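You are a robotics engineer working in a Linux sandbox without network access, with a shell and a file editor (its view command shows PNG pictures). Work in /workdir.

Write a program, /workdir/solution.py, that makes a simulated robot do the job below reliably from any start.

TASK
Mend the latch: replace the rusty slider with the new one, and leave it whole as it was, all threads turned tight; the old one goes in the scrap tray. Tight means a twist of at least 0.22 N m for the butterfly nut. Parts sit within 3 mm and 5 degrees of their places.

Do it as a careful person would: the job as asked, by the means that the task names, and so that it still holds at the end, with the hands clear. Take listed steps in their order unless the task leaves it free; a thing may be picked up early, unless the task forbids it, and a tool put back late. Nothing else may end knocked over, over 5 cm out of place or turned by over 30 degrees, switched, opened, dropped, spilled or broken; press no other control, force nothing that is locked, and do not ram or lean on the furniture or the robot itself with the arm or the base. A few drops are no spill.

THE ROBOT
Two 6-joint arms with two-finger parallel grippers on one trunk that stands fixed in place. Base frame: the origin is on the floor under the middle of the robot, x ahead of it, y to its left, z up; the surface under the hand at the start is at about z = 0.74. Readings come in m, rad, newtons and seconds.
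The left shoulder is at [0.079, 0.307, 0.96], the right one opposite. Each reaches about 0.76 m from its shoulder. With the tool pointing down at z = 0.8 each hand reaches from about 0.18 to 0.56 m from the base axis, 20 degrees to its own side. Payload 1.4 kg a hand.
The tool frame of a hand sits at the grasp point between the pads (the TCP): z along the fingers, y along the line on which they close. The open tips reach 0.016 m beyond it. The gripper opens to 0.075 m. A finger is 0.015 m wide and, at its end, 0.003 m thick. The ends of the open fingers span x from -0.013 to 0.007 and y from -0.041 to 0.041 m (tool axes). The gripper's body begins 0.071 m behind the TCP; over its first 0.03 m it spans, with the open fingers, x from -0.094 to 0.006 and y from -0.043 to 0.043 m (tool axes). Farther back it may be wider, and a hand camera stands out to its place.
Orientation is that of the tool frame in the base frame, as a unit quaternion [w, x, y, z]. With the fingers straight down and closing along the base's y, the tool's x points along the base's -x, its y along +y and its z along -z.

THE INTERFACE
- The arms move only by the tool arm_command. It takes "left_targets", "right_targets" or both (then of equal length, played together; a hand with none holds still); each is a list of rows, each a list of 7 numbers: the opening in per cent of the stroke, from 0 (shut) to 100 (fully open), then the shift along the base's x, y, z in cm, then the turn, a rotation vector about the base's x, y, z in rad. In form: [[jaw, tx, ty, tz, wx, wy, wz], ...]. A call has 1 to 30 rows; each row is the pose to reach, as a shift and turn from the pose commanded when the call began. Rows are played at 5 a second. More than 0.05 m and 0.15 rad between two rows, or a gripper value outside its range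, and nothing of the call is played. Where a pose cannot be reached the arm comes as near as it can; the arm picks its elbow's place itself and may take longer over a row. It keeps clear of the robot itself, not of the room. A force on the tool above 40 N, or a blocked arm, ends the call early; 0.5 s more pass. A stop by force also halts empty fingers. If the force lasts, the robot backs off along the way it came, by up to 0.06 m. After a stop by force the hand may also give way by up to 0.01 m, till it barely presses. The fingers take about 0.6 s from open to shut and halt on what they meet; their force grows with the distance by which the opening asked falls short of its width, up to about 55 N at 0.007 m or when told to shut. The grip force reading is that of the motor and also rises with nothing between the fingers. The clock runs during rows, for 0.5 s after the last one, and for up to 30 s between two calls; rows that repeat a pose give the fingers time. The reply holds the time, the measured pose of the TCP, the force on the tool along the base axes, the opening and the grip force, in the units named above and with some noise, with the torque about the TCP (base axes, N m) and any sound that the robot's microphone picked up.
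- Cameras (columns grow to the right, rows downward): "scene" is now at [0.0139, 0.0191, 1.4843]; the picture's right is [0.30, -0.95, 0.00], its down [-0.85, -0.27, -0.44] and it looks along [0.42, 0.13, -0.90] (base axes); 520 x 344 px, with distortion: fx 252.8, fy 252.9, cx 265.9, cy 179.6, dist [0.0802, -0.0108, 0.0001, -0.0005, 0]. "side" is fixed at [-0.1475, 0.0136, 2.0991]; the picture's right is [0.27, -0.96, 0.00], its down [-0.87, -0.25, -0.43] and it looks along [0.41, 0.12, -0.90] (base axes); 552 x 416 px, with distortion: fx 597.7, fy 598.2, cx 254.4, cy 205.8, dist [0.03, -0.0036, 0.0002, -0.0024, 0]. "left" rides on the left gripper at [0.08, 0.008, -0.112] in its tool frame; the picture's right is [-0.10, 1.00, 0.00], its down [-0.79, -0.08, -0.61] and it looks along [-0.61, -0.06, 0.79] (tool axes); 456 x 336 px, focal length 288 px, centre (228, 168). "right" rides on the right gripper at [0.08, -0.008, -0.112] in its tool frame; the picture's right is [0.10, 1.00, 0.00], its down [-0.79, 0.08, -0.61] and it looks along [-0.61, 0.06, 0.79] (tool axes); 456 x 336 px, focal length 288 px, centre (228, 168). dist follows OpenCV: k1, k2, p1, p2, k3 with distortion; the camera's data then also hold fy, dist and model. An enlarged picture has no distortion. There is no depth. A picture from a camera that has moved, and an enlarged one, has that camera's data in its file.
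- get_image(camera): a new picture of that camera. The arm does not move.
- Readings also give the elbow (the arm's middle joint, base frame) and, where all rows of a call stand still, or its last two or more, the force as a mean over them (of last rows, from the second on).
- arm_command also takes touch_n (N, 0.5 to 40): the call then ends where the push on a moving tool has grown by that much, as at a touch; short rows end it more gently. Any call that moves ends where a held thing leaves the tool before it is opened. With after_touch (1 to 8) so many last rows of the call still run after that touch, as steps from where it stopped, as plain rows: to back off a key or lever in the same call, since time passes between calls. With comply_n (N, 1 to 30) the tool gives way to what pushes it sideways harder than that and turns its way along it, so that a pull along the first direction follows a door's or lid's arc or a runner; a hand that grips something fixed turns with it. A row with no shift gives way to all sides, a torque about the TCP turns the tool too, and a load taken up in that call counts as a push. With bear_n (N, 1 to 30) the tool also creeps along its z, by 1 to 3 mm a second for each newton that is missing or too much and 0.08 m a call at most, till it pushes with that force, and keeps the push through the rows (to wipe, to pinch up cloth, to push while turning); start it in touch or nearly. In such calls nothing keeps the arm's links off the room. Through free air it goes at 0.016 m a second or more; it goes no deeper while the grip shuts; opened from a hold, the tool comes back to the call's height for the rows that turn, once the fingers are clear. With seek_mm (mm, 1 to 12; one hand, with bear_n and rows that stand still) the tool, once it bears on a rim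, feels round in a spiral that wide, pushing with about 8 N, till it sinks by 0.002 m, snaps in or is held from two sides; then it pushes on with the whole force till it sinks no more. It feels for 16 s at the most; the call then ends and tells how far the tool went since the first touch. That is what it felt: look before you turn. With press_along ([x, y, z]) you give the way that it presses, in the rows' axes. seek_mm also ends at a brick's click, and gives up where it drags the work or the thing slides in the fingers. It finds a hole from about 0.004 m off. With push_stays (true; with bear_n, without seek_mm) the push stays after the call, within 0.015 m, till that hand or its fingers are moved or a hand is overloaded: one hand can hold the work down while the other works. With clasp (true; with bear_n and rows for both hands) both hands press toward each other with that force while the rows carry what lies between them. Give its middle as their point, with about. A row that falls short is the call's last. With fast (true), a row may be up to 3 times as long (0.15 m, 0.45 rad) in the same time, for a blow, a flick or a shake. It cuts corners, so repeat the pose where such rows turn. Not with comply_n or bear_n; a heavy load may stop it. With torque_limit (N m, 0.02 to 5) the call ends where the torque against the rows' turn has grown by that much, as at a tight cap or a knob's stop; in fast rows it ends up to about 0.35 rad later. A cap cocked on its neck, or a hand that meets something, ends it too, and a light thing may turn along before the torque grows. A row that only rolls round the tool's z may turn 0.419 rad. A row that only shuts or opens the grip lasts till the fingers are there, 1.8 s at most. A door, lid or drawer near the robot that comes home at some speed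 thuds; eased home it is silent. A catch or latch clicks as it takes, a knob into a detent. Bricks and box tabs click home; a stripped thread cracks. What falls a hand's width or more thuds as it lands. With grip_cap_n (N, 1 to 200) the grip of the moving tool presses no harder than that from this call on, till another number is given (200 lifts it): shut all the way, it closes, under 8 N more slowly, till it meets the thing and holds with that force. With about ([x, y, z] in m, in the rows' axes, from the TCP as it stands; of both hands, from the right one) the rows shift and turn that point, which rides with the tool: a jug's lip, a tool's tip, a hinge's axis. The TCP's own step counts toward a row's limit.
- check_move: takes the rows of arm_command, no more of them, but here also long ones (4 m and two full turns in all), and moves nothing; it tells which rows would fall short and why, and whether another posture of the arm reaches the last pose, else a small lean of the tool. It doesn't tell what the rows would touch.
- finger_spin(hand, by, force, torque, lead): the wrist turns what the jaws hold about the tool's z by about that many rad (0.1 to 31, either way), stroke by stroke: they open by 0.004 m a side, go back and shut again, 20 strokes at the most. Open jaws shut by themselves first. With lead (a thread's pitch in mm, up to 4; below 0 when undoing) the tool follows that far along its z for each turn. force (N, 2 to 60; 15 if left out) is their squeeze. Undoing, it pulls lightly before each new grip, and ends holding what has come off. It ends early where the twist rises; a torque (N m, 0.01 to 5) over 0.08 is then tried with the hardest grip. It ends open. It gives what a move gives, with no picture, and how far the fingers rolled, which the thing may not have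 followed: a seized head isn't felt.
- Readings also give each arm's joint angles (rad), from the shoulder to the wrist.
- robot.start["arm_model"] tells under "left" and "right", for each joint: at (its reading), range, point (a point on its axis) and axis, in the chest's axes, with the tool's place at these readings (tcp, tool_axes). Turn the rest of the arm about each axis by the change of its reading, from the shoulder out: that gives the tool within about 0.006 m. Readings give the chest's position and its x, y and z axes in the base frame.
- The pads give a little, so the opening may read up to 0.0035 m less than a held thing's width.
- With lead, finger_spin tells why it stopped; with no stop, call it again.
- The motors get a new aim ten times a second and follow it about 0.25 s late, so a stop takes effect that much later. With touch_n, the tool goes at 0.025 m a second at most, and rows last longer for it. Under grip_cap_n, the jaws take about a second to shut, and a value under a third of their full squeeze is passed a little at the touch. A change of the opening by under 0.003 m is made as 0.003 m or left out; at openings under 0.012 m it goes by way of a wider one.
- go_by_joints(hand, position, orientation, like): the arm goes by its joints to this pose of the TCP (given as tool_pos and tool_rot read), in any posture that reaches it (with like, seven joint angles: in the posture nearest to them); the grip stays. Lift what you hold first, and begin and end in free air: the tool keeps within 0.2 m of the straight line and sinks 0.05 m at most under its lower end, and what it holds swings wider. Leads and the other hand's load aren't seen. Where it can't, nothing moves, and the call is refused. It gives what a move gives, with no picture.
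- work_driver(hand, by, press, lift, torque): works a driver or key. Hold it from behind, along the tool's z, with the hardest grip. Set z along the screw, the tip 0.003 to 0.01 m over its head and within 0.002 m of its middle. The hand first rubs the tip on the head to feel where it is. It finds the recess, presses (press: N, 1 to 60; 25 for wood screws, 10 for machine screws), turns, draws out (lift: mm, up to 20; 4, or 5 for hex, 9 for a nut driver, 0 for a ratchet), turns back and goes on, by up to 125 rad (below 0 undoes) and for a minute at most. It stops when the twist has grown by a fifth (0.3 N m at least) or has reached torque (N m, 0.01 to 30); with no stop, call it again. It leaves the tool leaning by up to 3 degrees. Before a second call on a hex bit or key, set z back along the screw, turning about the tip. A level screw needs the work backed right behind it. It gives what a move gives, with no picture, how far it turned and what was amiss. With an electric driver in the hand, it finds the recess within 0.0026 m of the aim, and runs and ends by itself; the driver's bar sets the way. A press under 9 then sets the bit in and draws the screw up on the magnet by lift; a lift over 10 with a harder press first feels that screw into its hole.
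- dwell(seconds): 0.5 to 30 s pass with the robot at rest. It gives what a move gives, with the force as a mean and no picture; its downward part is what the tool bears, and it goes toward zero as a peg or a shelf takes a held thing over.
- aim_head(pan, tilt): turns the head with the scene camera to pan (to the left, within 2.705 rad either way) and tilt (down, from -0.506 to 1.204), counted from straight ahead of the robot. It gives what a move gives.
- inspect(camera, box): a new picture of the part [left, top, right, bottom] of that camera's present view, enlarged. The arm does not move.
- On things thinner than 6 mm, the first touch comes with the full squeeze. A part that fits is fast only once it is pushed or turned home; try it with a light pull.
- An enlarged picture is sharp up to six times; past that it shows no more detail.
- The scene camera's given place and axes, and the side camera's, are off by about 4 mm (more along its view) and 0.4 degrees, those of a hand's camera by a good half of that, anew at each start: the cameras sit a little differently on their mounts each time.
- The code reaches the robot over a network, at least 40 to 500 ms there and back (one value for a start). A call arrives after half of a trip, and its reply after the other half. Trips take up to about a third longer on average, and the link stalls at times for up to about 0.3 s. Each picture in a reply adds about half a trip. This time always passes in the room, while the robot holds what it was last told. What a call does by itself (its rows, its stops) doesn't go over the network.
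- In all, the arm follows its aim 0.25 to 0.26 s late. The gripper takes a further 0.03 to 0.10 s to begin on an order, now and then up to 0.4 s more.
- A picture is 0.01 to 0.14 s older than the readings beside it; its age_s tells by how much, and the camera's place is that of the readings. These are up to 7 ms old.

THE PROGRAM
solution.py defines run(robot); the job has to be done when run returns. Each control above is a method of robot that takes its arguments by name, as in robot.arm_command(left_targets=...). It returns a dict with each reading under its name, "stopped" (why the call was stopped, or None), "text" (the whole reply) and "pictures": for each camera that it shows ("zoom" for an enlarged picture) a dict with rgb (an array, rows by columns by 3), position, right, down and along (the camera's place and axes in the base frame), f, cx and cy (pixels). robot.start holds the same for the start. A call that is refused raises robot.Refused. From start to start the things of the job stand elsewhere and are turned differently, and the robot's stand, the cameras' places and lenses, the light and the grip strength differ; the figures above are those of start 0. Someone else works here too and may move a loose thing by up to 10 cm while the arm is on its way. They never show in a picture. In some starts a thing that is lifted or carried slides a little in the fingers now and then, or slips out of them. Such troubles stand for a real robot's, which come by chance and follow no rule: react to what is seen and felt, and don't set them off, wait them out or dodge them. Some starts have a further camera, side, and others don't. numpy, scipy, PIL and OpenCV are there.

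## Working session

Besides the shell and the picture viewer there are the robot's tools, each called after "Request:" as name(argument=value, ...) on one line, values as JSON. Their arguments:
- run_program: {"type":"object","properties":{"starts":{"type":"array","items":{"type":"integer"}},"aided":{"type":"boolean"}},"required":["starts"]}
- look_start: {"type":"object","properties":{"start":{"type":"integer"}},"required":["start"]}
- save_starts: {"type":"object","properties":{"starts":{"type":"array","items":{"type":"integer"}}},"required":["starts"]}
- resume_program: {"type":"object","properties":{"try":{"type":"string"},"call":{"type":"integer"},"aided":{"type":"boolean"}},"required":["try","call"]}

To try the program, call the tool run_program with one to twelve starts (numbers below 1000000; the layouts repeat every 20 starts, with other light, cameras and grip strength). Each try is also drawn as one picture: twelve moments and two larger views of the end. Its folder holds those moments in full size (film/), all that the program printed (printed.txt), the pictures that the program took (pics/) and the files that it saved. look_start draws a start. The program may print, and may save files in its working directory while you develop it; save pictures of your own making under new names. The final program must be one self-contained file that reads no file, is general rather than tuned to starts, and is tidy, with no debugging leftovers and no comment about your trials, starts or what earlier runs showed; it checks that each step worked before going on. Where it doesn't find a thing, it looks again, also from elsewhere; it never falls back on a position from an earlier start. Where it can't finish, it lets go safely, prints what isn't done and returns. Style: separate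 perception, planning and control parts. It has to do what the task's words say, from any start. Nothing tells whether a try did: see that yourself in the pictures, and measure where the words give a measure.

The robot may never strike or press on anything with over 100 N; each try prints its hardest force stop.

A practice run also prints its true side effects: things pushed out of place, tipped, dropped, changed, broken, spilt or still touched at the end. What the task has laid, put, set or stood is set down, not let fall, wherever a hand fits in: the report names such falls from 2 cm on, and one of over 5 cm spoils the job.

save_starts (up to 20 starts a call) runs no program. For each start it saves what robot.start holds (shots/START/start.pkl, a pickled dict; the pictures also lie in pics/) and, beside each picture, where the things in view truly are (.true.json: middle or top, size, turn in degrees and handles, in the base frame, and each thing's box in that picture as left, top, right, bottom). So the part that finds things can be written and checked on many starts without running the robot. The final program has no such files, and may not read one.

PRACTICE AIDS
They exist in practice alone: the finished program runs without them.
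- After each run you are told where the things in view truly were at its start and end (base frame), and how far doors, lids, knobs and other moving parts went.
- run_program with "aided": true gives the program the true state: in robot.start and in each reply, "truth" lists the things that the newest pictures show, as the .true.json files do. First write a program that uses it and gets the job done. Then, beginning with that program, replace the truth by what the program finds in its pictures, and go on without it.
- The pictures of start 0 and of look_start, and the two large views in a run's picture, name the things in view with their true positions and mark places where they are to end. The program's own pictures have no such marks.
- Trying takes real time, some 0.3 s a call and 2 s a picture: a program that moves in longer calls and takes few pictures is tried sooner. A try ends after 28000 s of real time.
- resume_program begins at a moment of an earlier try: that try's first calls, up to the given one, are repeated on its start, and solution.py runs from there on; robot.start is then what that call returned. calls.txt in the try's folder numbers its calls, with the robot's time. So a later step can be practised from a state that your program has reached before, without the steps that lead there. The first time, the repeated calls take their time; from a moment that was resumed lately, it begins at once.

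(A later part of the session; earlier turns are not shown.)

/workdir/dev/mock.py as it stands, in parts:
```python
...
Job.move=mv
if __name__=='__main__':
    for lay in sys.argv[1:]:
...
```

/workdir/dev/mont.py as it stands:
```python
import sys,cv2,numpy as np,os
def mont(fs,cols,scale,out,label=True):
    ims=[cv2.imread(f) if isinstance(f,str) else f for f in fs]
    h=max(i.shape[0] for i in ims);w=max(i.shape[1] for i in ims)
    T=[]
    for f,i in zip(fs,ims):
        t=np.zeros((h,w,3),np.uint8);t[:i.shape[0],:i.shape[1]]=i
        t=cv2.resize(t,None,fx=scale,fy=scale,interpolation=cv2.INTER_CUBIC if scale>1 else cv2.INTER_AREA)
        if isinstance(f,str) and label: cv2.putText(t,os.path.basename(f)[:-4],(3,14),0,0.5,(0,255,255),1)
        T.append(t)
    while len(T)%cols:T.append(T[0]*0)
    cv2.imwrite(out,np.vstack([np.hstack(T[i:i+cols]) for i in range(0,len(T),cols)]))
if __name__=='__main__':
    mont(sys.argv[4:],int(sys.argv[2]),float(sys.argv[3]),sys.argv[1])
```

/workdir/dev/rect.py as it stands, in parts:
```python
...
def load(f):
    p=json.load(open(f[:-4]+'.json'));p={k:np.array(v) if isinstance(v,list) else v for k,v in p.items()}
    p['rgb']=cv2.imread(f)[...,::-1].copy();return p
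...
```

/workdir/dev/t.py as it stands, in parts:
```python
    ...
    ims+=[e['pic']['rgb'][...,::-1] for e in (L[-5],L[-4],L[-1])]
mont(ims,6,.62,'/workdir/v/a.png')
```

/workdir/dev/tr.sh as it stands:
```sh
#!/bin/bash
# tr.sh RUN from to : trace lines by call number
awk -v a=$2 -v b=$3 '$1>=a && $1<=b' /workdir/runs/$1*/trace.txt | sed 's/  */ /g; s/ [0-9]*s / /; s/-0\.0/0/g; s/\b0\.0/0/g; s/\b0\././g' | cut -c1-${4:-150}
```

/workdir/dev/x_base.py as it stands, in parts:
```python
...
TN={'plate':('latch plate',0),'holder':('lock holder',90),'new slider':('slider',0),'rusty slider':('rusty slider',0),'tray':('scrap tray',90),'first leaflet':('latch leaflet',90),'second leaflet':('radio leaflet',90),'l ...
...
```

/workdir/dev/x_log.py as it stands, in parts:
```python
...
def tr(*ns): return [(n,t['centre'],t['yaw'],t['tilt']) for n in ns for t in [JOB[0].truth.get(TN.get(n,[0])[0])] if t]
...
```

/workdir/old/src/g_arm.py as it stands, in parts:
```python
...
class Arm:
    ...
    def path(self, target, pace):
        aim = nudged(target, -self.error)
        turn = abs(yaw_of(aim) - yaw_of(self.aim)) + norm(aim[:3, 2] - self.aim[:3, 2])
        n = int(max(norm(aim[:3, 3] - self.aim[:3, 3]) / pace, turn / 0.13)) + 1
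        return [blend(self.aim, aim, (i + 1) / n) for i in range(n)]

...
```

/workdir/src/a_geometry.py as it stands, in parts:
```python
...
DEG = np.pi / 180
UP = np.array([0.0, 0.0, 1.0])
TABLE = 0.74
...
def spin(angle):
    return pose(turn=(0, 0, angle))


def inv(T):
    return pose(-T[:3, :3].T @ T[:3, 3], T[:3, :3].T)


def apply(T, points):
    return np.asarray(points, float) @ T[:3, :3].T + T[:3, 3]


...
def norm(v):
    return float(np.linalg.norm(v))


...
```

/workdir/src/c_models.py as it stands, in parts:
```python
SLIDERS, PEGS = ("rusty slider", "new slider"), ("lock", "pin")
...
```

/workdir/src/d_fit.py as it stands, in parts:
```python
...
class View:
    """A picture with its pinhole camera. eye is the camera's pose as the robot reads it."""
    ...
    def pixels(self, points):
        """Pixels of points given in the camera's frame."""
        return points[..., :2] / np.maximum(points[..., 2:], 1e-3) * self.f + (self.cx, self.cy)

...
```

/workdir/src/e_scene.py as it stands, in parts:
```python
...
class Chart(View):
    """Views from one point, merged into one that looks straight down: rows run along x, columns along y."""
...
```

Request:
run_program(starts=[67,71,73,63,64,61,65,69,72,54], aided=true)

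```text
start 67: the program ran to its end; ended at 399 s after 150 calls; force stops 0; side effects: dr rusty is still touched; picture: runs/026_start67/film.png
truly, at the start (base frame, m): latch plate middle [0.376, 0.26, 0.759], turned -88.0 degrees; slider middle [0.321, -0.017, 0.757], turned -14.0 degrees; latch cover middle [0.378, 0.22, 0.775], turned -88.0 degrees; stop pin middle [0.375, 0.288, 0.765], turned -88.0 degrees; butterfly nut middle [0.326, 0.218, 0.78], turned -88.0 degrees; butterfly nut middle [0.43, 0.222, 0.78], turned -88.0 degrees; cylinder lock middle [0.378, 0.22, 0.776], turned -88.0 degrees; rusty slider middle [0.377, 0.24, 0.775], turned -88.0 degrees; scrap top [0.345, -0.134, 0.744], turned -95.0 degrees; scrap tray middle [0.345, -0.134, 0.752], turned -95.0 degrees; lock holder middle [0.39, 0.53, 0.76], turned -90.0 degrees; radio leaflet middle [0.609, -0.04, 0.873], turned 90.0 degrees; latch leaflet middle [0.591, 0.42, 0.873], turned -90.0 degrees
truly, at the end (base frame, m): latch plate middle [0.376, 0.26, 0.759], turned -88.0 degrees; slider middle [0.321, -0.017, 0.757], turned -14.0 degrees; latch cover middle [0.377, 0.22, 0.775], turned -88.0 degrees; stop pin middle [0.364, 0.528, 0.781], turned -1.0 degrees; butterfly nut middle [0.326, 0.218, 0.78], turned -88.0 degrees; butterfly nut middle [0.429, 0.222, 0.78], turned -88.0 degrees; cylinder lock middle [0.381, 0.284, 0.784], turned -71.0 degrees; rusty slider middle [0.327, 0.029, 0.761], turned -160.0 degrees; scrap top [0.345, -0.134, 0.744], turned -95.0 degrees; scrap tray middle [0.345, -0.134, 0.752], turned -95.0 degrees; radio leaflet middle [0.609, -0.04, 0.873], turned 90.0 degrees
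rusty slider [0.327, 0.029, 0.761] -160.0 3
pin [0.364, 0.528, 0.781] -1.0 0
lock [0.381, 0.284, 0.784] -71.0 0
CRASH Trouble('the fingers do not get round the new slider') raise Trouble(f"the fingers do not get round the {name}")
real 455s

start 71: the program ran to its end; ended at 241 s after 89 calls; force stops 0; side effects: dr rusty is still touched; picture: runs/026_start71/film.png
truly, at the start (base frame, m): latch plate middle [0.359, 0.343, 0.759], turned -92.0 degrees; slider middle [0.366, 0.068, 0.757], turned -174.0 degrees; latch cover middle [0.358, 0.303, 0.775], turned -92.0 degrees; stop pin middle [0.36, 0.371, 0.765], turned -92.0 degrees; butterfly nut middle [0.306, 0.305, 0.78], turned -92.0 degrees; butterfly nut middle [0.41, 0.301, 0.78], turned -92.0 degrees; cylinder lock middle [0.358, 0.303, 0.776], turned -92.0 degrees; rusty slider middle [0.358, 0.323, 0.775], turned -92.0 degrees; scrap top [0.377, -0.056, 0.744], turned -88.0 degrees; scrap tray middle [0.377, -0.056, 0.752], turned -88.0 degrees; lock holder middle [0.44, 0.63, 0.76], turned -90.0 degrees; latch leaflet middle [0.622, 0.58, 0.873], turned -92.0 degrees; radio leaflet middle [0.659, 0.06, 0.873], turned 90.0 degrees
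truly, at the end (base frame, m): latch plate middle [0.359, 0.343, 0.759], turned -92.0 degrees; slider middle [0.366, 0.068, 0.757], turned -174.0 degrees; latch cover middle [0.358, 0.303, 0.775], turned -92.0 degrees; stop pin middle [0.413, 0.627, 0.781], turned -2.0 degrees; butterfly nut middle [0.306, 0.305, 0.78], turned -92.0 degrees; butterfly nut middle [0.41, 0.301, 0.78], turned -92.0 degrees; cylinder lock middle [0.464, 0.628, 0.772], turned 1.0 degrees; rusty slider middle [0.362, 0.423, 0.775], turned -93.0 degrees; scrap top [0.377, -0.056, 0.744], turned -88.0 degrees; lock holder middle [0.437, 0.628, 0.76], turned -90.0 degrees; latch leaflet middle [0.622, 0.58, 0.873], turned -92.0 degrees
CRASH Trouble('the rusty slider does not slide') raise Trouble(f"the {self.load} does not slide")
real 350s

start 73: the program ran to its end; ended at 259 s after 98 calls; force stops 0; side effects: dr rusty is still touched; picture: runs/026_start73/film.png
truly, at the start (base frame, m): latch plate middle [0.354, 0.337, 0.759], turned -95.0 degrees; slider middle [0.361, 0.096, 0.757], turned 18.0 degrees; latch cover middle [0.351, 0.297, 0.775], turned -95.0 degrees; stop pin middle [0.356, 0.365, 0.765], turned -95.0 degrees; butterfly nut middle [0.299, 0.302, 0.78], turned -95.0 degrees; butterfly nut middle [0.402, 0.293, 0.78], turned -95.0 degrees; cylinder lock middle [0.351, 0.297, 0.776], turned -95.0 degrees; rusty slider middle [0.352, 0.317, 0.775], turned -95.0 degrees; scrap top [0.409, -0.117, 0.744], turned -72.0 degrees; scrap tray middle [0.409, -0.117, 0.752], turned -72.0 degrees; lock holder middle [0.44, 0.58, 0.76], turned -90.0 degrees; latch leaflet middle [0.623, 0.521, 0.873], turned -94.0 degrees; radio leaflet middle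 [0.659, 0.01, 0.873], turned 90.0 degrees
truly, at the end (base frame, m): latch plate middle [0.354, 0.337, 0.759], turned -95.0 degrees; slider middle [0.361, 0.096, 0.757], turned 18.0 degrees; latch cover middle [0.351, 0.297, 0.775], turned -95.0 degrees; stop pin middle [0.411, 0.597, 0.781], turned 134.0 degrees; butterfly nut middle [0.299, 0.302, 0.78], turned -95.0 degrees; butterfly nut middle [0.402, 0.293, 0.78], turned -95.0 degrees; cylinder lock middle [0.461, 0.598, 0.772], turned 16.0 degrees; rusty slider middle [0.362, 0.416, 0.775], turned -96.0 degrees; scrap top [0.409, -0.117, 0.744], turned -72.0 degrees; lock holder middle [0.436, 0.598, 0.76], turned -90.0 degrees; latch leaflet middle [0.623, 0.521, 0.873], turned -94.0 degrees
CRASH Trouble('the rusty slider does not slide') raise Trouble(f"the {self.load} does not slide")
real 338s

start 63: the program ran to its end; ended at 401 s after 170 calls; force stops 0; side effects: none; picture: runs/026_start63/film.png
truly, at the start (base frame, m): latch plate middle [0.408, 0.293, 0.759], turned -73.0 degrees; slider middle [0.472, 0.045, 0.757], turned 29.0 degrees; latch cover middle [0.419, 0.255, 0.775], turned -73.0 degrees; stop pin middle [0.4, 0.32, 0.765], turned -73.0 degrees; butterfly nut middle [0.369, 0.24, 0.78], turned -73.0 degrees; butterfly nut middle [0.469, 0.27, 0.78], turned -73.0 degrees; cylinder lock middle [0.419, 0.255, 0.776], turned -73.0 degrees; rusty slider middle [0.414, 0.274, 0.775], turned -73.0 degrees; scrap top [0.451, -0.136, 0.744], turned -104.0 degrees; scrap tray middle [0.451, -0.136, 0.752], turned -104.0 degrees
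truly, at the end (base frame, m): latch plate middle [0.408, 0.293, 0.759], turned -73.0 degrees; slider middle [0.464, 0.015, 0.757], turned -9.0 degrees; latch cover middle [0.419, 0.255, 0.775], turned -73.0 degrees; stop pin middle [0.409, 0.416, 0.758], turned -9.0 degrees; butterfly nut middle [0.369, 0.24, 0.78], turned -73.0 degrees; butterfly nut middle [0.469, 0.27, 0.78], turned -73.0 degrees; cylinder lock middle [0.509, 0.568, 0.806], turned -3.0 degrees; rusty slider middle [0.378, 0.388, 0.776], turned -73.0 degrees; scrap top [0.451, -0.136, 0.744], turned -104.0 degrees
rusty slider [0.378, 0.388, 0.776] -73.0 5
pin [0.409, 0.416, 0.758] -9.0 53
lock [0.509, 0.568, 0.806] -3.0 0
new slider [0.464, 0.015, 0.757] -9.0 0
real 487s

start 64: the program ran to its end; ended at 261 s after 89 calls; force stops 0; side effects: dr rusty is still touched; picture: runs/026_start64/film.png
truly, at the start (base frame, m): latch plate middle [0.43, 0.291, 0.759], turned -104.0 degrees; slider middle [0.441, 0.069, 0.757], turned 173.0 degrees; latch cover middle [0.421, 0.252, 0.775], turned -104.0 degrees; stop pin middle [0.437, 0.318, 0.765], turned -104.0 degrees; butterfly nut middle [0.37, 0.265, 0.78], turned -104.0 degrees; butterfly nut middle [0.471, 0.24, 0.78], turned -104.0 degrees; cylinder lock middle [0.421, 0.252, 0.776], turned -104.0 degrees; rusty slider middle [0.425, 0.272, 0.775], turned -104.0 degrees; scrap top [0.434, -0.071, 0.744], turned -68.0 degrees; scrap tray middle [0.434, -0.071, 0.752], turned -68.0 degrees; lock holder middle [0.49, 0.58, 0.76], turned -90.0 degrees; latch leaflet middle [0.664, 0.468, 0.873], turned -90.0 degrees
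truly, at the end (base frame, m): latch plate middle [0.43, 0.291, 0.759], turned -104.0 degrees; slider middle [0.441, 0.069, 0.757], turned 173.0 degrees; latch cover middle [0.421, 0.252, 0.775], turned -104.0 degrees; stop pin middle [0.464, 0.577, 0.781], turned -151.0 degrees; butterfly nut middle [0.37, 0.265, 0.78], turned -104.0 degrees; butterfly nut middle [0.471, 0.24, 0.78], turned -104.0 degrees; cylinder lock middle [0.515, 0.577, 0.772], turned 2.0 degrees; rusty slider middle [0.451, 0.371, 0.775], turned -105.0 degrees; scrap top [0.434, -0.071, 0.744], turned -68.0 degrees; lock holder middle [0.488, 0.577, 0.76], turned -89.0 degrees; latch leaflet middle [0.664, 0.468, 0.873], turned -90.0 degrees; speaker horn middle [0.865, 0.542, 0.841], turned 65.0 degrees
CRASH Trouble('the rusty slider does not slide') raise Trouble(f"the {self.load} does not slide")
real 377s

start 61: the program ran to its end; ended at 401 s after 178 calls; force stops 0; side effects: none; picture: runs/026_start61/film.png
truly, at the start (base frame, m): latch plate middle [0.384, 0.278, 0.759], turned -84.0 degrees; slider middle [0.367, 0.053, 0.757], turned -10.0 degrees; latch cover middle [0.388, 0.238, 0.775], turned -84.0 degrees; stop pin middle [0.381, 0.306, 0.765], turned -84.0 degrees; butterfly nut middle [0.336, 0.233, 0.78], turned -84.0 degrees; butterfly nut middle [0.44, 0.244, 0.78], turned -84.0 degrees; cylinder lock middle [0.388, 0.238, 0.776], turned -84.0 degrees; rusty slider middle [0.386, 0.258, 0.775], turned -84.0 degrees; scrap top [0.378, -0.121, 0.744], turned -108.0 degrees; lock holder middle [0.44, 0.53, 0.76], turned -90.0 degrees; scrap tray middle [0.378, -0.121, 0.752], turned -108.0 degrees; latch leaflet middle [0.627, 0.462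, 0.873], turned -92.0 degrees; radio leaflet middle [0.659, -0.04, 0.873], turned 90.0 degrees
truly, at the end (base frame, m): latch plate middle [0.384, 0.278, 0.759], turned -84.0 degrees; slider middle [0.385, 0.034, 0.757], turned -21.0 degrees; latch cover middle [0.388, 0.238, 0.775], turned -84.0 degrees; stop pin middle [0.426, 0.522, 0.788], turned -8.0 degrees; butterfly nut middle [0.336, 0.233, 0.78], turned -84.0 degrees; butterfly nut middle [0.44, 0.244, 0.78], turned -84.0 degrees; cylinder lock middle [0.421, 0.337, 0.784], turned -11.0 degrees; rusty slider middle [0.344, 0.439, 0.769], turned -101.0 degrees; scrap top [0.378, -0.121, 0.744], turned -108.0 degrees; lock holder middle [0.448, 0.526, 0.76], turned -92.0 degrees
rusty slider [0.344, 0.439, 0.769] -101.0 8
pin [0.427, 0.523, 0.788] -6.0 32
lock [0.421, 0.337, 0.784] -11.0 0
new slider [0.385, 0.034, 0.757] -21.0 0
real 490s

start 65: the program ran to its end; ended at 458 s after 182 calls; force stops 0; side effects: none; picture: runs/026_start65/film.png
truly, at the start (base frame, m): latch plate middle [0.306, 0.298, 0.759], turned -92.0 degrees; slider middle [0.33, 0.038, 0.757], turned -49.0 degrees; latch cover middle [0.305, 0.258, 0.775], turned -92.0 degrees; stop pin middle [0.307, 0.326, 0.765], turned -92.0 degrees; butterfly nut middle [0.253, 0.26, 0.78], turned -92.0 degrees; butterfly nut middle [0.356, 0.256, 0.78], turned -92.0 degrees; cylinder lock middle [0.305, 0.258, 0.776], turned -92.0 degrees; rusty slider middle [0.305, 0.278, 0.775], turned -92.0 degrees; scrap top [0.32, -0.142, 0.744], turned -100.0 degrees; lock holder middle [0.39, 0.53, 0.76], turned -90.0 degrees; scrap tray middle [0.32, -0.142, 0.752], turned -100.0 degrees; latch leaflet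 middle [0.573, 0.448, 0.873], turned -94.0 degrees; radio leaflet middle [0.609, -0.04, 0.873], turned 90.0 degrees
truly, at the end (base frame, m): latch plate middle [0.306, 0.298, 0.759], turned -92.0 degrees; slider middle [0.33, 0.046, 0.757], turned -53.0 degrees; latch cover middle [0.305, 0.258, 0.775], turned -92.0 degrees; stop pin middle [0.319, 0.424, 0.773], turned -54.0 degrees; butterfly nut middle [0.253, 0.26, 0.78], turned -92.0 degrees; butterfly nut middle [0.356, 0.256, 0.78], turned -92.0 degrees; cylinder lock middle [0.276, 0.303, 0.772], turned -93.0 degrees; rusty slider middle [0.295, 0.498, 0.767], turned -101.0 degrees; scrap top [0.32, -0.142, 0.744], turned -100.0 degrees; lock holder middle [0.387, 0.564, 0.76], turned -88.0 degrees
rusty slider [0.295, 0.498, 0.767] -101.0 5
pin [0.319, 0.424, 0.773] -54.0 0
lock [0.276, 0.303, 0.772] -93.0 94
new slider [0.33, 0.046, 0.757] -53.0 0
real 527s

start 69: the program ran to its end; ended at 390 s after 167 calls; force stops 0; side effects: none; picture: runs/026_start69/film.png
truly, at the start (base frame, m): latch plate middle [0.404, 0.218, 0.759], turned -82.0 degrees; slider middle [0.415, -0.036, 0.757], turned -164.0 degrees; latch cover middle [0.409, 0.178, 0.775], turned -82.0 degrees; stop pin middle [0.4, 0.246, 0.765], turned -82.0 degrees; butterfly nut middle [0.358, 0.171, 0.78], turned -82.0 degrees; butterfly nut middle [0.461, 0.186, 0.78], turned -82.0 degrees; cylinder lock middle [0.409, 0.178, 0.776], turned -82.0 degrees; rusty slider middle [0.406, 0.198, 0.775], turned -82.0 degrees; scrap top [0.398, -0.199, 0.744], turned -116.0 degrees; scrap tray middle [0.398, -0.199, 0.752], turned -116.0 degrees; lock holder middle [0.44, 0.53, 0.76], turned -90.0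 degrees; latch leaflet middle [0.633, 0.412, 0.873], turned -91.0 degrees; radio leaflet middle [0.659, -0.04, 0.873], turned 90.0 degrees
truly, at the end (base frame, m): latch plate middle [0.404, 0.218, 0.759], turned -82.0 degrees; slider middle [0.401, -0.007, 0.757], turned -164.0 degrees; latch cover middle [0.409, 0.178, 0.775], turned -82.0 degrees; stop pin middle [0.401, 0.335, 0.773], turned -57.0 degrees; butterfly nut middle [0.358, 0.171, 0.78], turned -82.0 degrees; butterfly nut middle [0.461, 0.186, 0.78], turned -82.0 degrees; cylinder lock middle [0.429, 0.299, 0.784], turned -80.0 degrees; rusty slider middle [0.389, 0.111, 0.782], turned -81.0 degrees; scrap top [0.398, -0.199, 0.744], turned -116.0 degrees; lock holder middle [0.441, 0.53, 0.76], turned -90.0 degrees
rusty slider [0.386, 0.109, 0.782] -81.0 23
pin [0.401, 0.335, 0.773] -57.0 0
lock [0.429, 0.299, 0.784] -80.0 0
new slider [0.401, -0.007, 0.757] -164.0 0
real 474s

start 72: the program ran to its end; ended at 407 s after 171 calls; force stops 0; side effects: none; picture: runs/026_start72/film.png
truly, at the start (base frame, m): latch plate middle [0.352, 0.313, 0.759], turned -85.0 degrees; slider middle [0.399, 0.07, 0.757], turned 154.0 degrees; latch cover middle [0.355, 0.274, 0.775], turned -85.0 degrees; stop pin middle [0.35, 0.341, 0.765], turned -85.0 degrees; butterfly nut middle [0.303, 0.269, 0.78], turned -85.0 degrees; butterfly nut middle [0.407, 0.278, 0.78], turned -85.0 degrees; cylinder lock middle [0.355, 0.274, 0.776], turned -85.0 degrees; rusty slider middle [0.354, 0.293, 0.775], turned -85.0 degrees; scrap top [0.374, -0.112, 0.744], turned -109.0 degrees; scrap tray middle [0.374, -0.112, 0.752], turned -109.0 degrees; lock holder middle [0.44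, 0.58, 0.76], turned -90.0 degrees; radio leaflet middle [0.659, 0.01, 0.873], turned 90.0 degrees
truly, at the end (base frame, m): latch plate middle [0.352, 0.313, 0.759], turned -85.0 degrees; slider middle [0.287, 0.339, 0.776], turned -122.0 degrees; latch cover middle [0.355, 0.274, 0.775], turned -85.0 degrees; stop pin middle [0.345, 0.32, 0.767], turned -36.0 degrees; butterfly nut middle [0.303, 0.269, 0.78], turned -85.0 degrees; butterfly nut middle [0.407, 0.278, 0.78], turned -85.0 degrees; cylinder lock middle [0.386, 0.432, 0.762], turned 90.0 degrees; rusty slider middle [0.388, 0.47, 0.771], turned -22.0 degrees; scrap top [0.374, -0.112, 0.744], turned -109.0 degrees; lock holder middle [0.44, 0.579, 0.76], turned -90.0 degrees
rusty slider [0.387, 0.466, 0.772] -24.0 14
pin [0.345, 0.32, 0.767] -36.0 73
lock [0.376, 0.43, 0.764] 104.0 84
new slider [0.287, 0.339, 0.776] -122.0 7
real 499s

start 54: the program ran to its end; ended at 391 s after 180 calls; force stops 0; side effects: none; picture: runs/026_start54/film.png
truly, at the start (base frame, m): latch plate middle [0.317, 0.307, 0.759], turned -108.0 degrees; slider middle [0.325, 0.075, 0.757], turned 6.0 degrees; latch cover middle [0.305, 0.269, 0.775], turned -108.0 degrees; stop pin middle [0.326, 0.333, 0.765], turned -108.0 degrees; butterfly nut middle [0.255, 0.285, 0.78], turned -108.0 degrees; butterfly nut middle [0.354, 0.252, 0.78], turned -108.0 degrees; cylinder lock middle [0.305, 0.269, 0.776], turned -108.0 degrees; rusty slider middle [0.311, 0.288, 0.775], turned -108.0 degrees; scrap top [0.359, -0.141, 0.744], turned -120.0 degrees; scrap tray middle [0.359, -0.141, 0.752], turned -120.0 degrees; lock holder middle [0.39, 0.53, 0.76], turned -90.0 degrees; latch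 leaflet middle [0.575, 0.419, 0.873], turned -90.0 degrees; radio leaflet middle [0.609, -0.04, 0.873], turned 90.0 degrees
truly, at the end (base frame, m): latch plate middle [0.317, 0.307, 0.759], turned -108.0 degrees; slider middle [0.334, 0.061, 0.757], turned 2.0 degrees; latch cover middle [0.305, 0.269, 0.775], turned -108.0 degrees; stop pin middle [0.23, 0.468, 0.749], turned -118.0 degrees; butterfly nut middle [0.255, 0.285, 0.78], turned -108.0 degrees; butterfly nut middle [0.354, 0.252, 0.78], turned -108.0 degrees; cylinder lock middle [0.463, 0.468, 0.751], turned -9.0 degrees; rusty slider middle [0.334, 0.288, 0.789], turned -97.0 degrees; scrap top [0.359, -0.141, 0.744], turned -120.0 degrees; lock holder middle [0.385, 0.567, 0.76], turned -90.0 degrees
rusty slider [0.334, 0.288, 0.789] -97.0 14
pin [0.23, 0.468, 0.749] -118.0 95
lock [0.463, 0.468, 0.751] -9.0 83
new slider [0.334, 0.061, 0.757] 2.0 0
real 474s
```

```bash
cd /workdir; for s in 67 71 73 64 63; do n=$(grep -m1 "MOVE rusty" runs/026_start$s/trace.txt | cut -d' ' -f1); dev/tr.sh 026_start$s $n $((n+17)) 150 | grep "MOVE \|shove\|centre\|slide z"; echo; done
```

```text
70 MOVE rusty slider left w6/90/-40 tray [-5 0 4] 180
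75 centre_on z37 off [.1 0 1.0][0 -.1 -.1] F [0 0 -1] w26.2
76 shove z37 off [.5 -3.1 .6][-.6 -.1 -.4] F [1 0 -0] w26.2
77 shove z37 off [-.5 -3.2 -.6][-.6 0 -.4] F [1 -0 -1] w26.2
78 shove z37 off [-.7 -3.2 -.4][-.7 .1 -.3] F [-0 -0 -1] w26.2
79 shove z37 off [-.9 -3.6 -.6][-.8 .2 -.2] F [-0 -0 1] w26.2
80 centre_on z37 off [.1 -.7 .1][-.1 .1 .1] F [-0 0 -1] w26.2
82 slide z32 off [4.8 -3.9 4.5][-1.2 -1.4 -.2] F [-0 0 1] w6.6

74 MOVE rusty slider left w6/90/-30 tray [5 0 4] 0
80 centre_on z35 off [0 .3 .8][.2 0 0] F [0 0 -2] w26.6
82 shove z35 off [-1.2 -3.8 -.2][-.7 .3 -.4] F [-0 -1 -0] w26.6
83 shove z35 off [-1.3 -4.0 -.2][-.7 .1 -.5] F [0 -0 -1] w26.6
84 shove z35 off [-1.1 -4.3 -.1][-.7 .1 -.1] F [1 0 0] w26.6
85 shove z35 off [-1.3 -4.3 -.7][-.9 .3 -.2] F [0 1 1] w26.6
86 centre_on z35 off [1.0 .6 .9][.2 -.2 -.1] F [-0 -1 -1] w26.6
88 slide z32 off [1.8 -21.1 3.2][-3.7 0 -1.3] F [-2 -7 1] w7.0

82 MOVE rusty slider left w6/90/-40 tray [5 0 4] 0
88 centre_on z37 off [-1.5 -.2 -.5][-.1 .2 -.1] F [0 -0 -0] w25.9
89 centre_on z37 off [-.1 .3 .3][.1 -.1 -.2] F [1 0 -0] w25.9
91 shove z37 off [-1.7 -4.3 -.6][-.8 .2 -.6] F [-0 -2 0] w25.9
92 shove z37 off [-1.8 -4.3 -1.4][-.9 .3 -.5] F [-0 0 -0] w25.9
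93 shove z37 off [-1.2 -4.4 -.6][-.9 .3 -.5] F [-0 -1 -0] w25.9
94 shove z37 off [-1.3 -5.2 -1.1][-1.1 .3 -.5] F [-0 -0 0] w25.9
95 centre_on z37 off [-.5 -.4 -.7][-.2 .1 -.2] F [-0 -0 -1] w25.9
97 slide z32 off [1.2 -23.2 3.6][-4.2 -.3 -2.0] F [-4 -8 3] w7.0

76 MOVE rusty slider left w6/90/-30 tray [5 1 4] 8
81 centre_on z35 off [.4 -.6 -.1][-.2 .1 -.1] F [-0 -0 0] w26.4
82 shove z35 off [-2.1 -3.9 -1.2][-.8 .6 -.4] F [-1 -0 0] w26.4
83 shove z35 off [-2.0 -4.3 -2.1][-.7 .5 -.3] F [1 0 0] w26.4
84 shove z35 off [-2.2 -3.8 -1.6][-.7 .4 -.3] F [-0 0 -0] w26.4
85 shove z35 off [-1.4 -3.5 -1.6][-.7 .4 -.2] F [-2 -2 -0] w26.4
86 centre_on z35 off [.2 -1.0 -.1][-.2 0 .2] F [0 0 -0] w26.4
88 slide z29 off [-1.1 -18.7 4.8][-2.7 .8 -1.2] F [-1 -4 2] w6.9

74 MOVE rusty slider left w6/90/0 None [360 600 740] 50
79 centre_on z31 off [0 -.2 -.7][0 .2 .1] F [-1 -0 -0] w25.9
81 shove z31 off [1.2 -2.2 -.6][-.5 -.1 .2] F [1 0 0] w25.9
82 shove z31 off [.3 -2.9 -.4][-.5 0 0] F [1 0 -0] w26.0
83 shove z31 off [.5 -2.1 -1.6][-.4 0 0] F [1 -0 -0] w25.9
84 shove z31 off [-.7 -2.7 -.9][-.4 .2 -.2] F [-2 -2 -1] w25.9
85 centre_on z31 off [-1.1 .1 -1.4][-.1 .2 0] F [-2 -1 1] w25.9
87 slide z26 off [1.6 -4.7 3.4][-1.2 -.4 .1] F [-0 -1 0] w6.7
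```

```bash
cd /workdir/dev; cat > drops.py <<'E'
from lib import *
def cases(pat='026'):
    out=[]
    for d in sorted(glob.glob(f'/workdir/runs/{pat}_start*/log.pkl')):
        L=pickle.load(open(d,'rb'))
        for i,e in enumerate(L):
            if 'drop' in e:
                P=L[i+1:i+9]; name=e['drop'][0]; tr={t['name']:t for p in L[:i+9] for t in p.get('truth') or []}
                out.append(dict(run=d.split('/')[-2],name=name,T=e['drop'][1],places=e['places'],pics=P,truth=tr,t=tr[TN[name][0]],call=P[0]['n']-1))
    return out
if __name__=='__main__':
    C=cases(); ims=[]
    for k,c in enumerate(C):
        print(k,c['run'],c['call'],c['name'],'h%.0f'%((c['T'][2,3]-TABLE)*1000),'went %.0f'%(norm(np.array(c['t']['centre'])[:2]-c['T'][:2,3])*1000),c['t']['tilt'])
        im=c['pics'][-1]['pic']['rgb'][...,::-1]; im=cv2.resize(im[:,88:432] if c['name'] in SLIDERS else im[72:272,160:360],(250,250),interpolation=cv2.INTER_AREA); cv2.putText(im,str(k),(3,14),0,.5,(0,0,255)); ims.append(im)
    mont(ims,7,1,'/workdir/v/a.png')
E
python3 drops.py | paste - -
```

```text
0 026_start54 104 rusty slider h90 went 15 14	1 026_start54 126 pin h74 went 116 95
2 026_start54 150 lock h60 went 122 83	3 026_start54 172 new slider h79 went 2 0
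4 026_start61 102 rusty slider h55 went 7 8	5 026_start61 124 pin h67 went 22 32
6 026_start61 149 lock h61 went 14 0	7 026_start61 170 new slider h47 went 14 0
8 026_start63 93 rusty slider h70 went 3 5	9 026_start63 117 pin h72 went 94 53
10 026_start63 141 lock h82 went 8 0	11 026_start63 162 new slider h39 went 2 0
12 026_start65 103 rusty slider h89 went 16 5	13 026_start65 127 pin h75 went 14 0
14 026_start65 154 lock h64 went 27 94	15 026_start65 174 new slider h79 went 17 0
16 026_start67 89 rusty slider h84 went 4 3	17 026_start67 111 pin h51 went 2 0
18 026_start67 136 lock h61 went 4 0	19 026_start69 88 rusty slider h90 went 19 23
20 026_start69 111 pin h72 went 6 0	21 026_start69 137 lock h56 went 1 0
22 026_start69 159 new slider h82 went 3 0	23 026_start72 93 rusty slider h87 went 18 14
24 026_start72 117 pin h75 went 21 73	25 026_start72 143 lock h59 went 39 84
26 026_start72 163 new slider h89 went 32 7	
```

View /workdir/v/a.png

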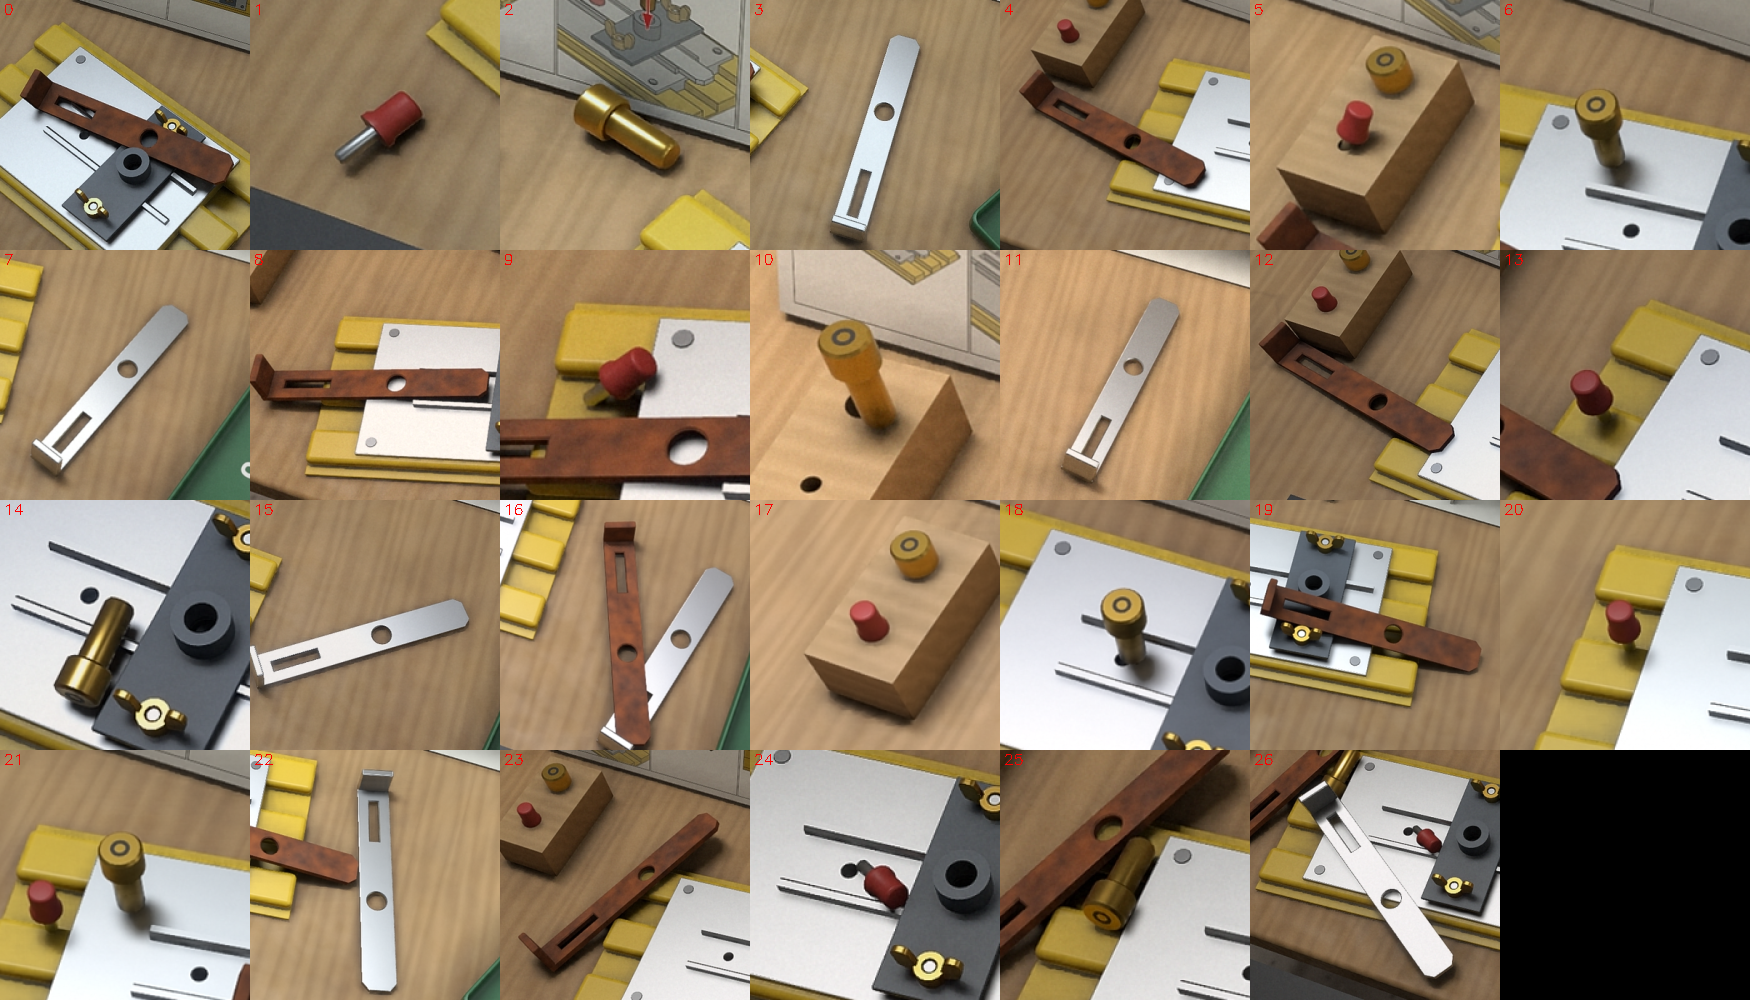

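```bash
cd /workdir
cd dev; cat > /tmp/a.py <<'E'
import sys; sys.path.insert(0,'/workdir/dev')
from drops import *
np.set_printoptions(precision=2)
C=cases(); pickle.dump(C,open('/tmp/cases.pkl','wb'))
ims=[]
for k,c in enumerate(C):
    ch=Chart([View(p['pic']) for p in c['pics'][:7]]); v=View(c['pics'][-1]['pic'])
    def hue(rgb):
        r,g,b=cv2.split(np.log(cv2.GaussianBlur(rgb.astype('f4'),(0,0),1.)+4)); return np.dstack([r-g,.7*(g-b)])
    common=(hue(ch.rgb)-ch.hue)[0,0]; h=hue(v.rgb)-common
    p=np.array(c['t']['centre'])
    if c['name'] in SLIDERS: p=p+apply(spin(c['t']['yaw']*DEG),(-.015,0,-.011))
    elif c['t']['tilt']<60: p=p+UP*.015
    u,w=v.pixels(apply(inv(v.eye),p)).astype(int)
    print(k,c['name'],common,np.median(h[w-8:w+9,u-8:u+9].reshape(-1,2),0))
    if k in(1,2,9,10,14,21,25,16): ims.append(np.vstack([v.rgb[72:272,160:360,::-1],*[cv2.applyColorMap(((h[72:272,160:360,i]+.25)*200).clip(0,255).astype('u1'),cv2.COLORMAP_JET) for i in(0,1)]]))
mont(ims,8,1,'/workdir/v/a.png')
E
python3 /tmp/a.py | sort -k2,2 -s | paste - -
```

```text
2 lock [0.16 0.22] [0.06 0.43]	6 lock [0.17 0.2 ] [0.03 0.33]
10 lock [0.22 0.22] [0.24 0.68]	14 lock [0.19 0.2 ] [-0.11 -0.13]
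18 lock [0.2  0.19] [-0.01  0.29]	21 lock [0.16 0.19] [0.02 0.33]
25 lock [0.22 0.22] [0.04 0.41]	3 new slider [0.15 0.21] [-0.21 -0.23]
7 new slider [0.19 0.22] [-0.21 -0.23]	11 new slider [0.23 0.23] [-0.2  -0.21]
15 new slider [0.19 0.2 ] [-0.19 -0.2 ]	22 new slider [0.17 0.18] [-0.2 -0.2]
26 new slider [0.2  0.23] [-0.19 -0.23]	1 pin [0.15 0.21] [ 0.04 -0.18]
5 pin [0.19 0.22] [ 0.71 -0.08]	9 pin [0.22 0.22] [ 0.69 -0.01]
13 pin [0.18 0.19] [-0.03  0.29]	17 pin [0.21 0.18] [ 0.54 -0.15]
20 pin [0.17 0.2 ] [ 0.53 -0.18]	24 pin [0.22 0.23] [ 0.65 -0.17]
0 rusty slider [0.16 0.2 ] [0.28 0.01]	4 rusty slider [0.19 0.21] [0.28 0.03]
8 rusty slider [0.23 0.23] [0.29 0.02]	12 rusty slider [0.18 0.2 ] [ 0.02 -0.01]
16 rusty slider [0.21 0.19] [0.27 0.02]	19 rusty slider [0.16 0.19] [0.31 0.06]
23 rusty slider [0.21 0.22] [0.29 0.04]	
```

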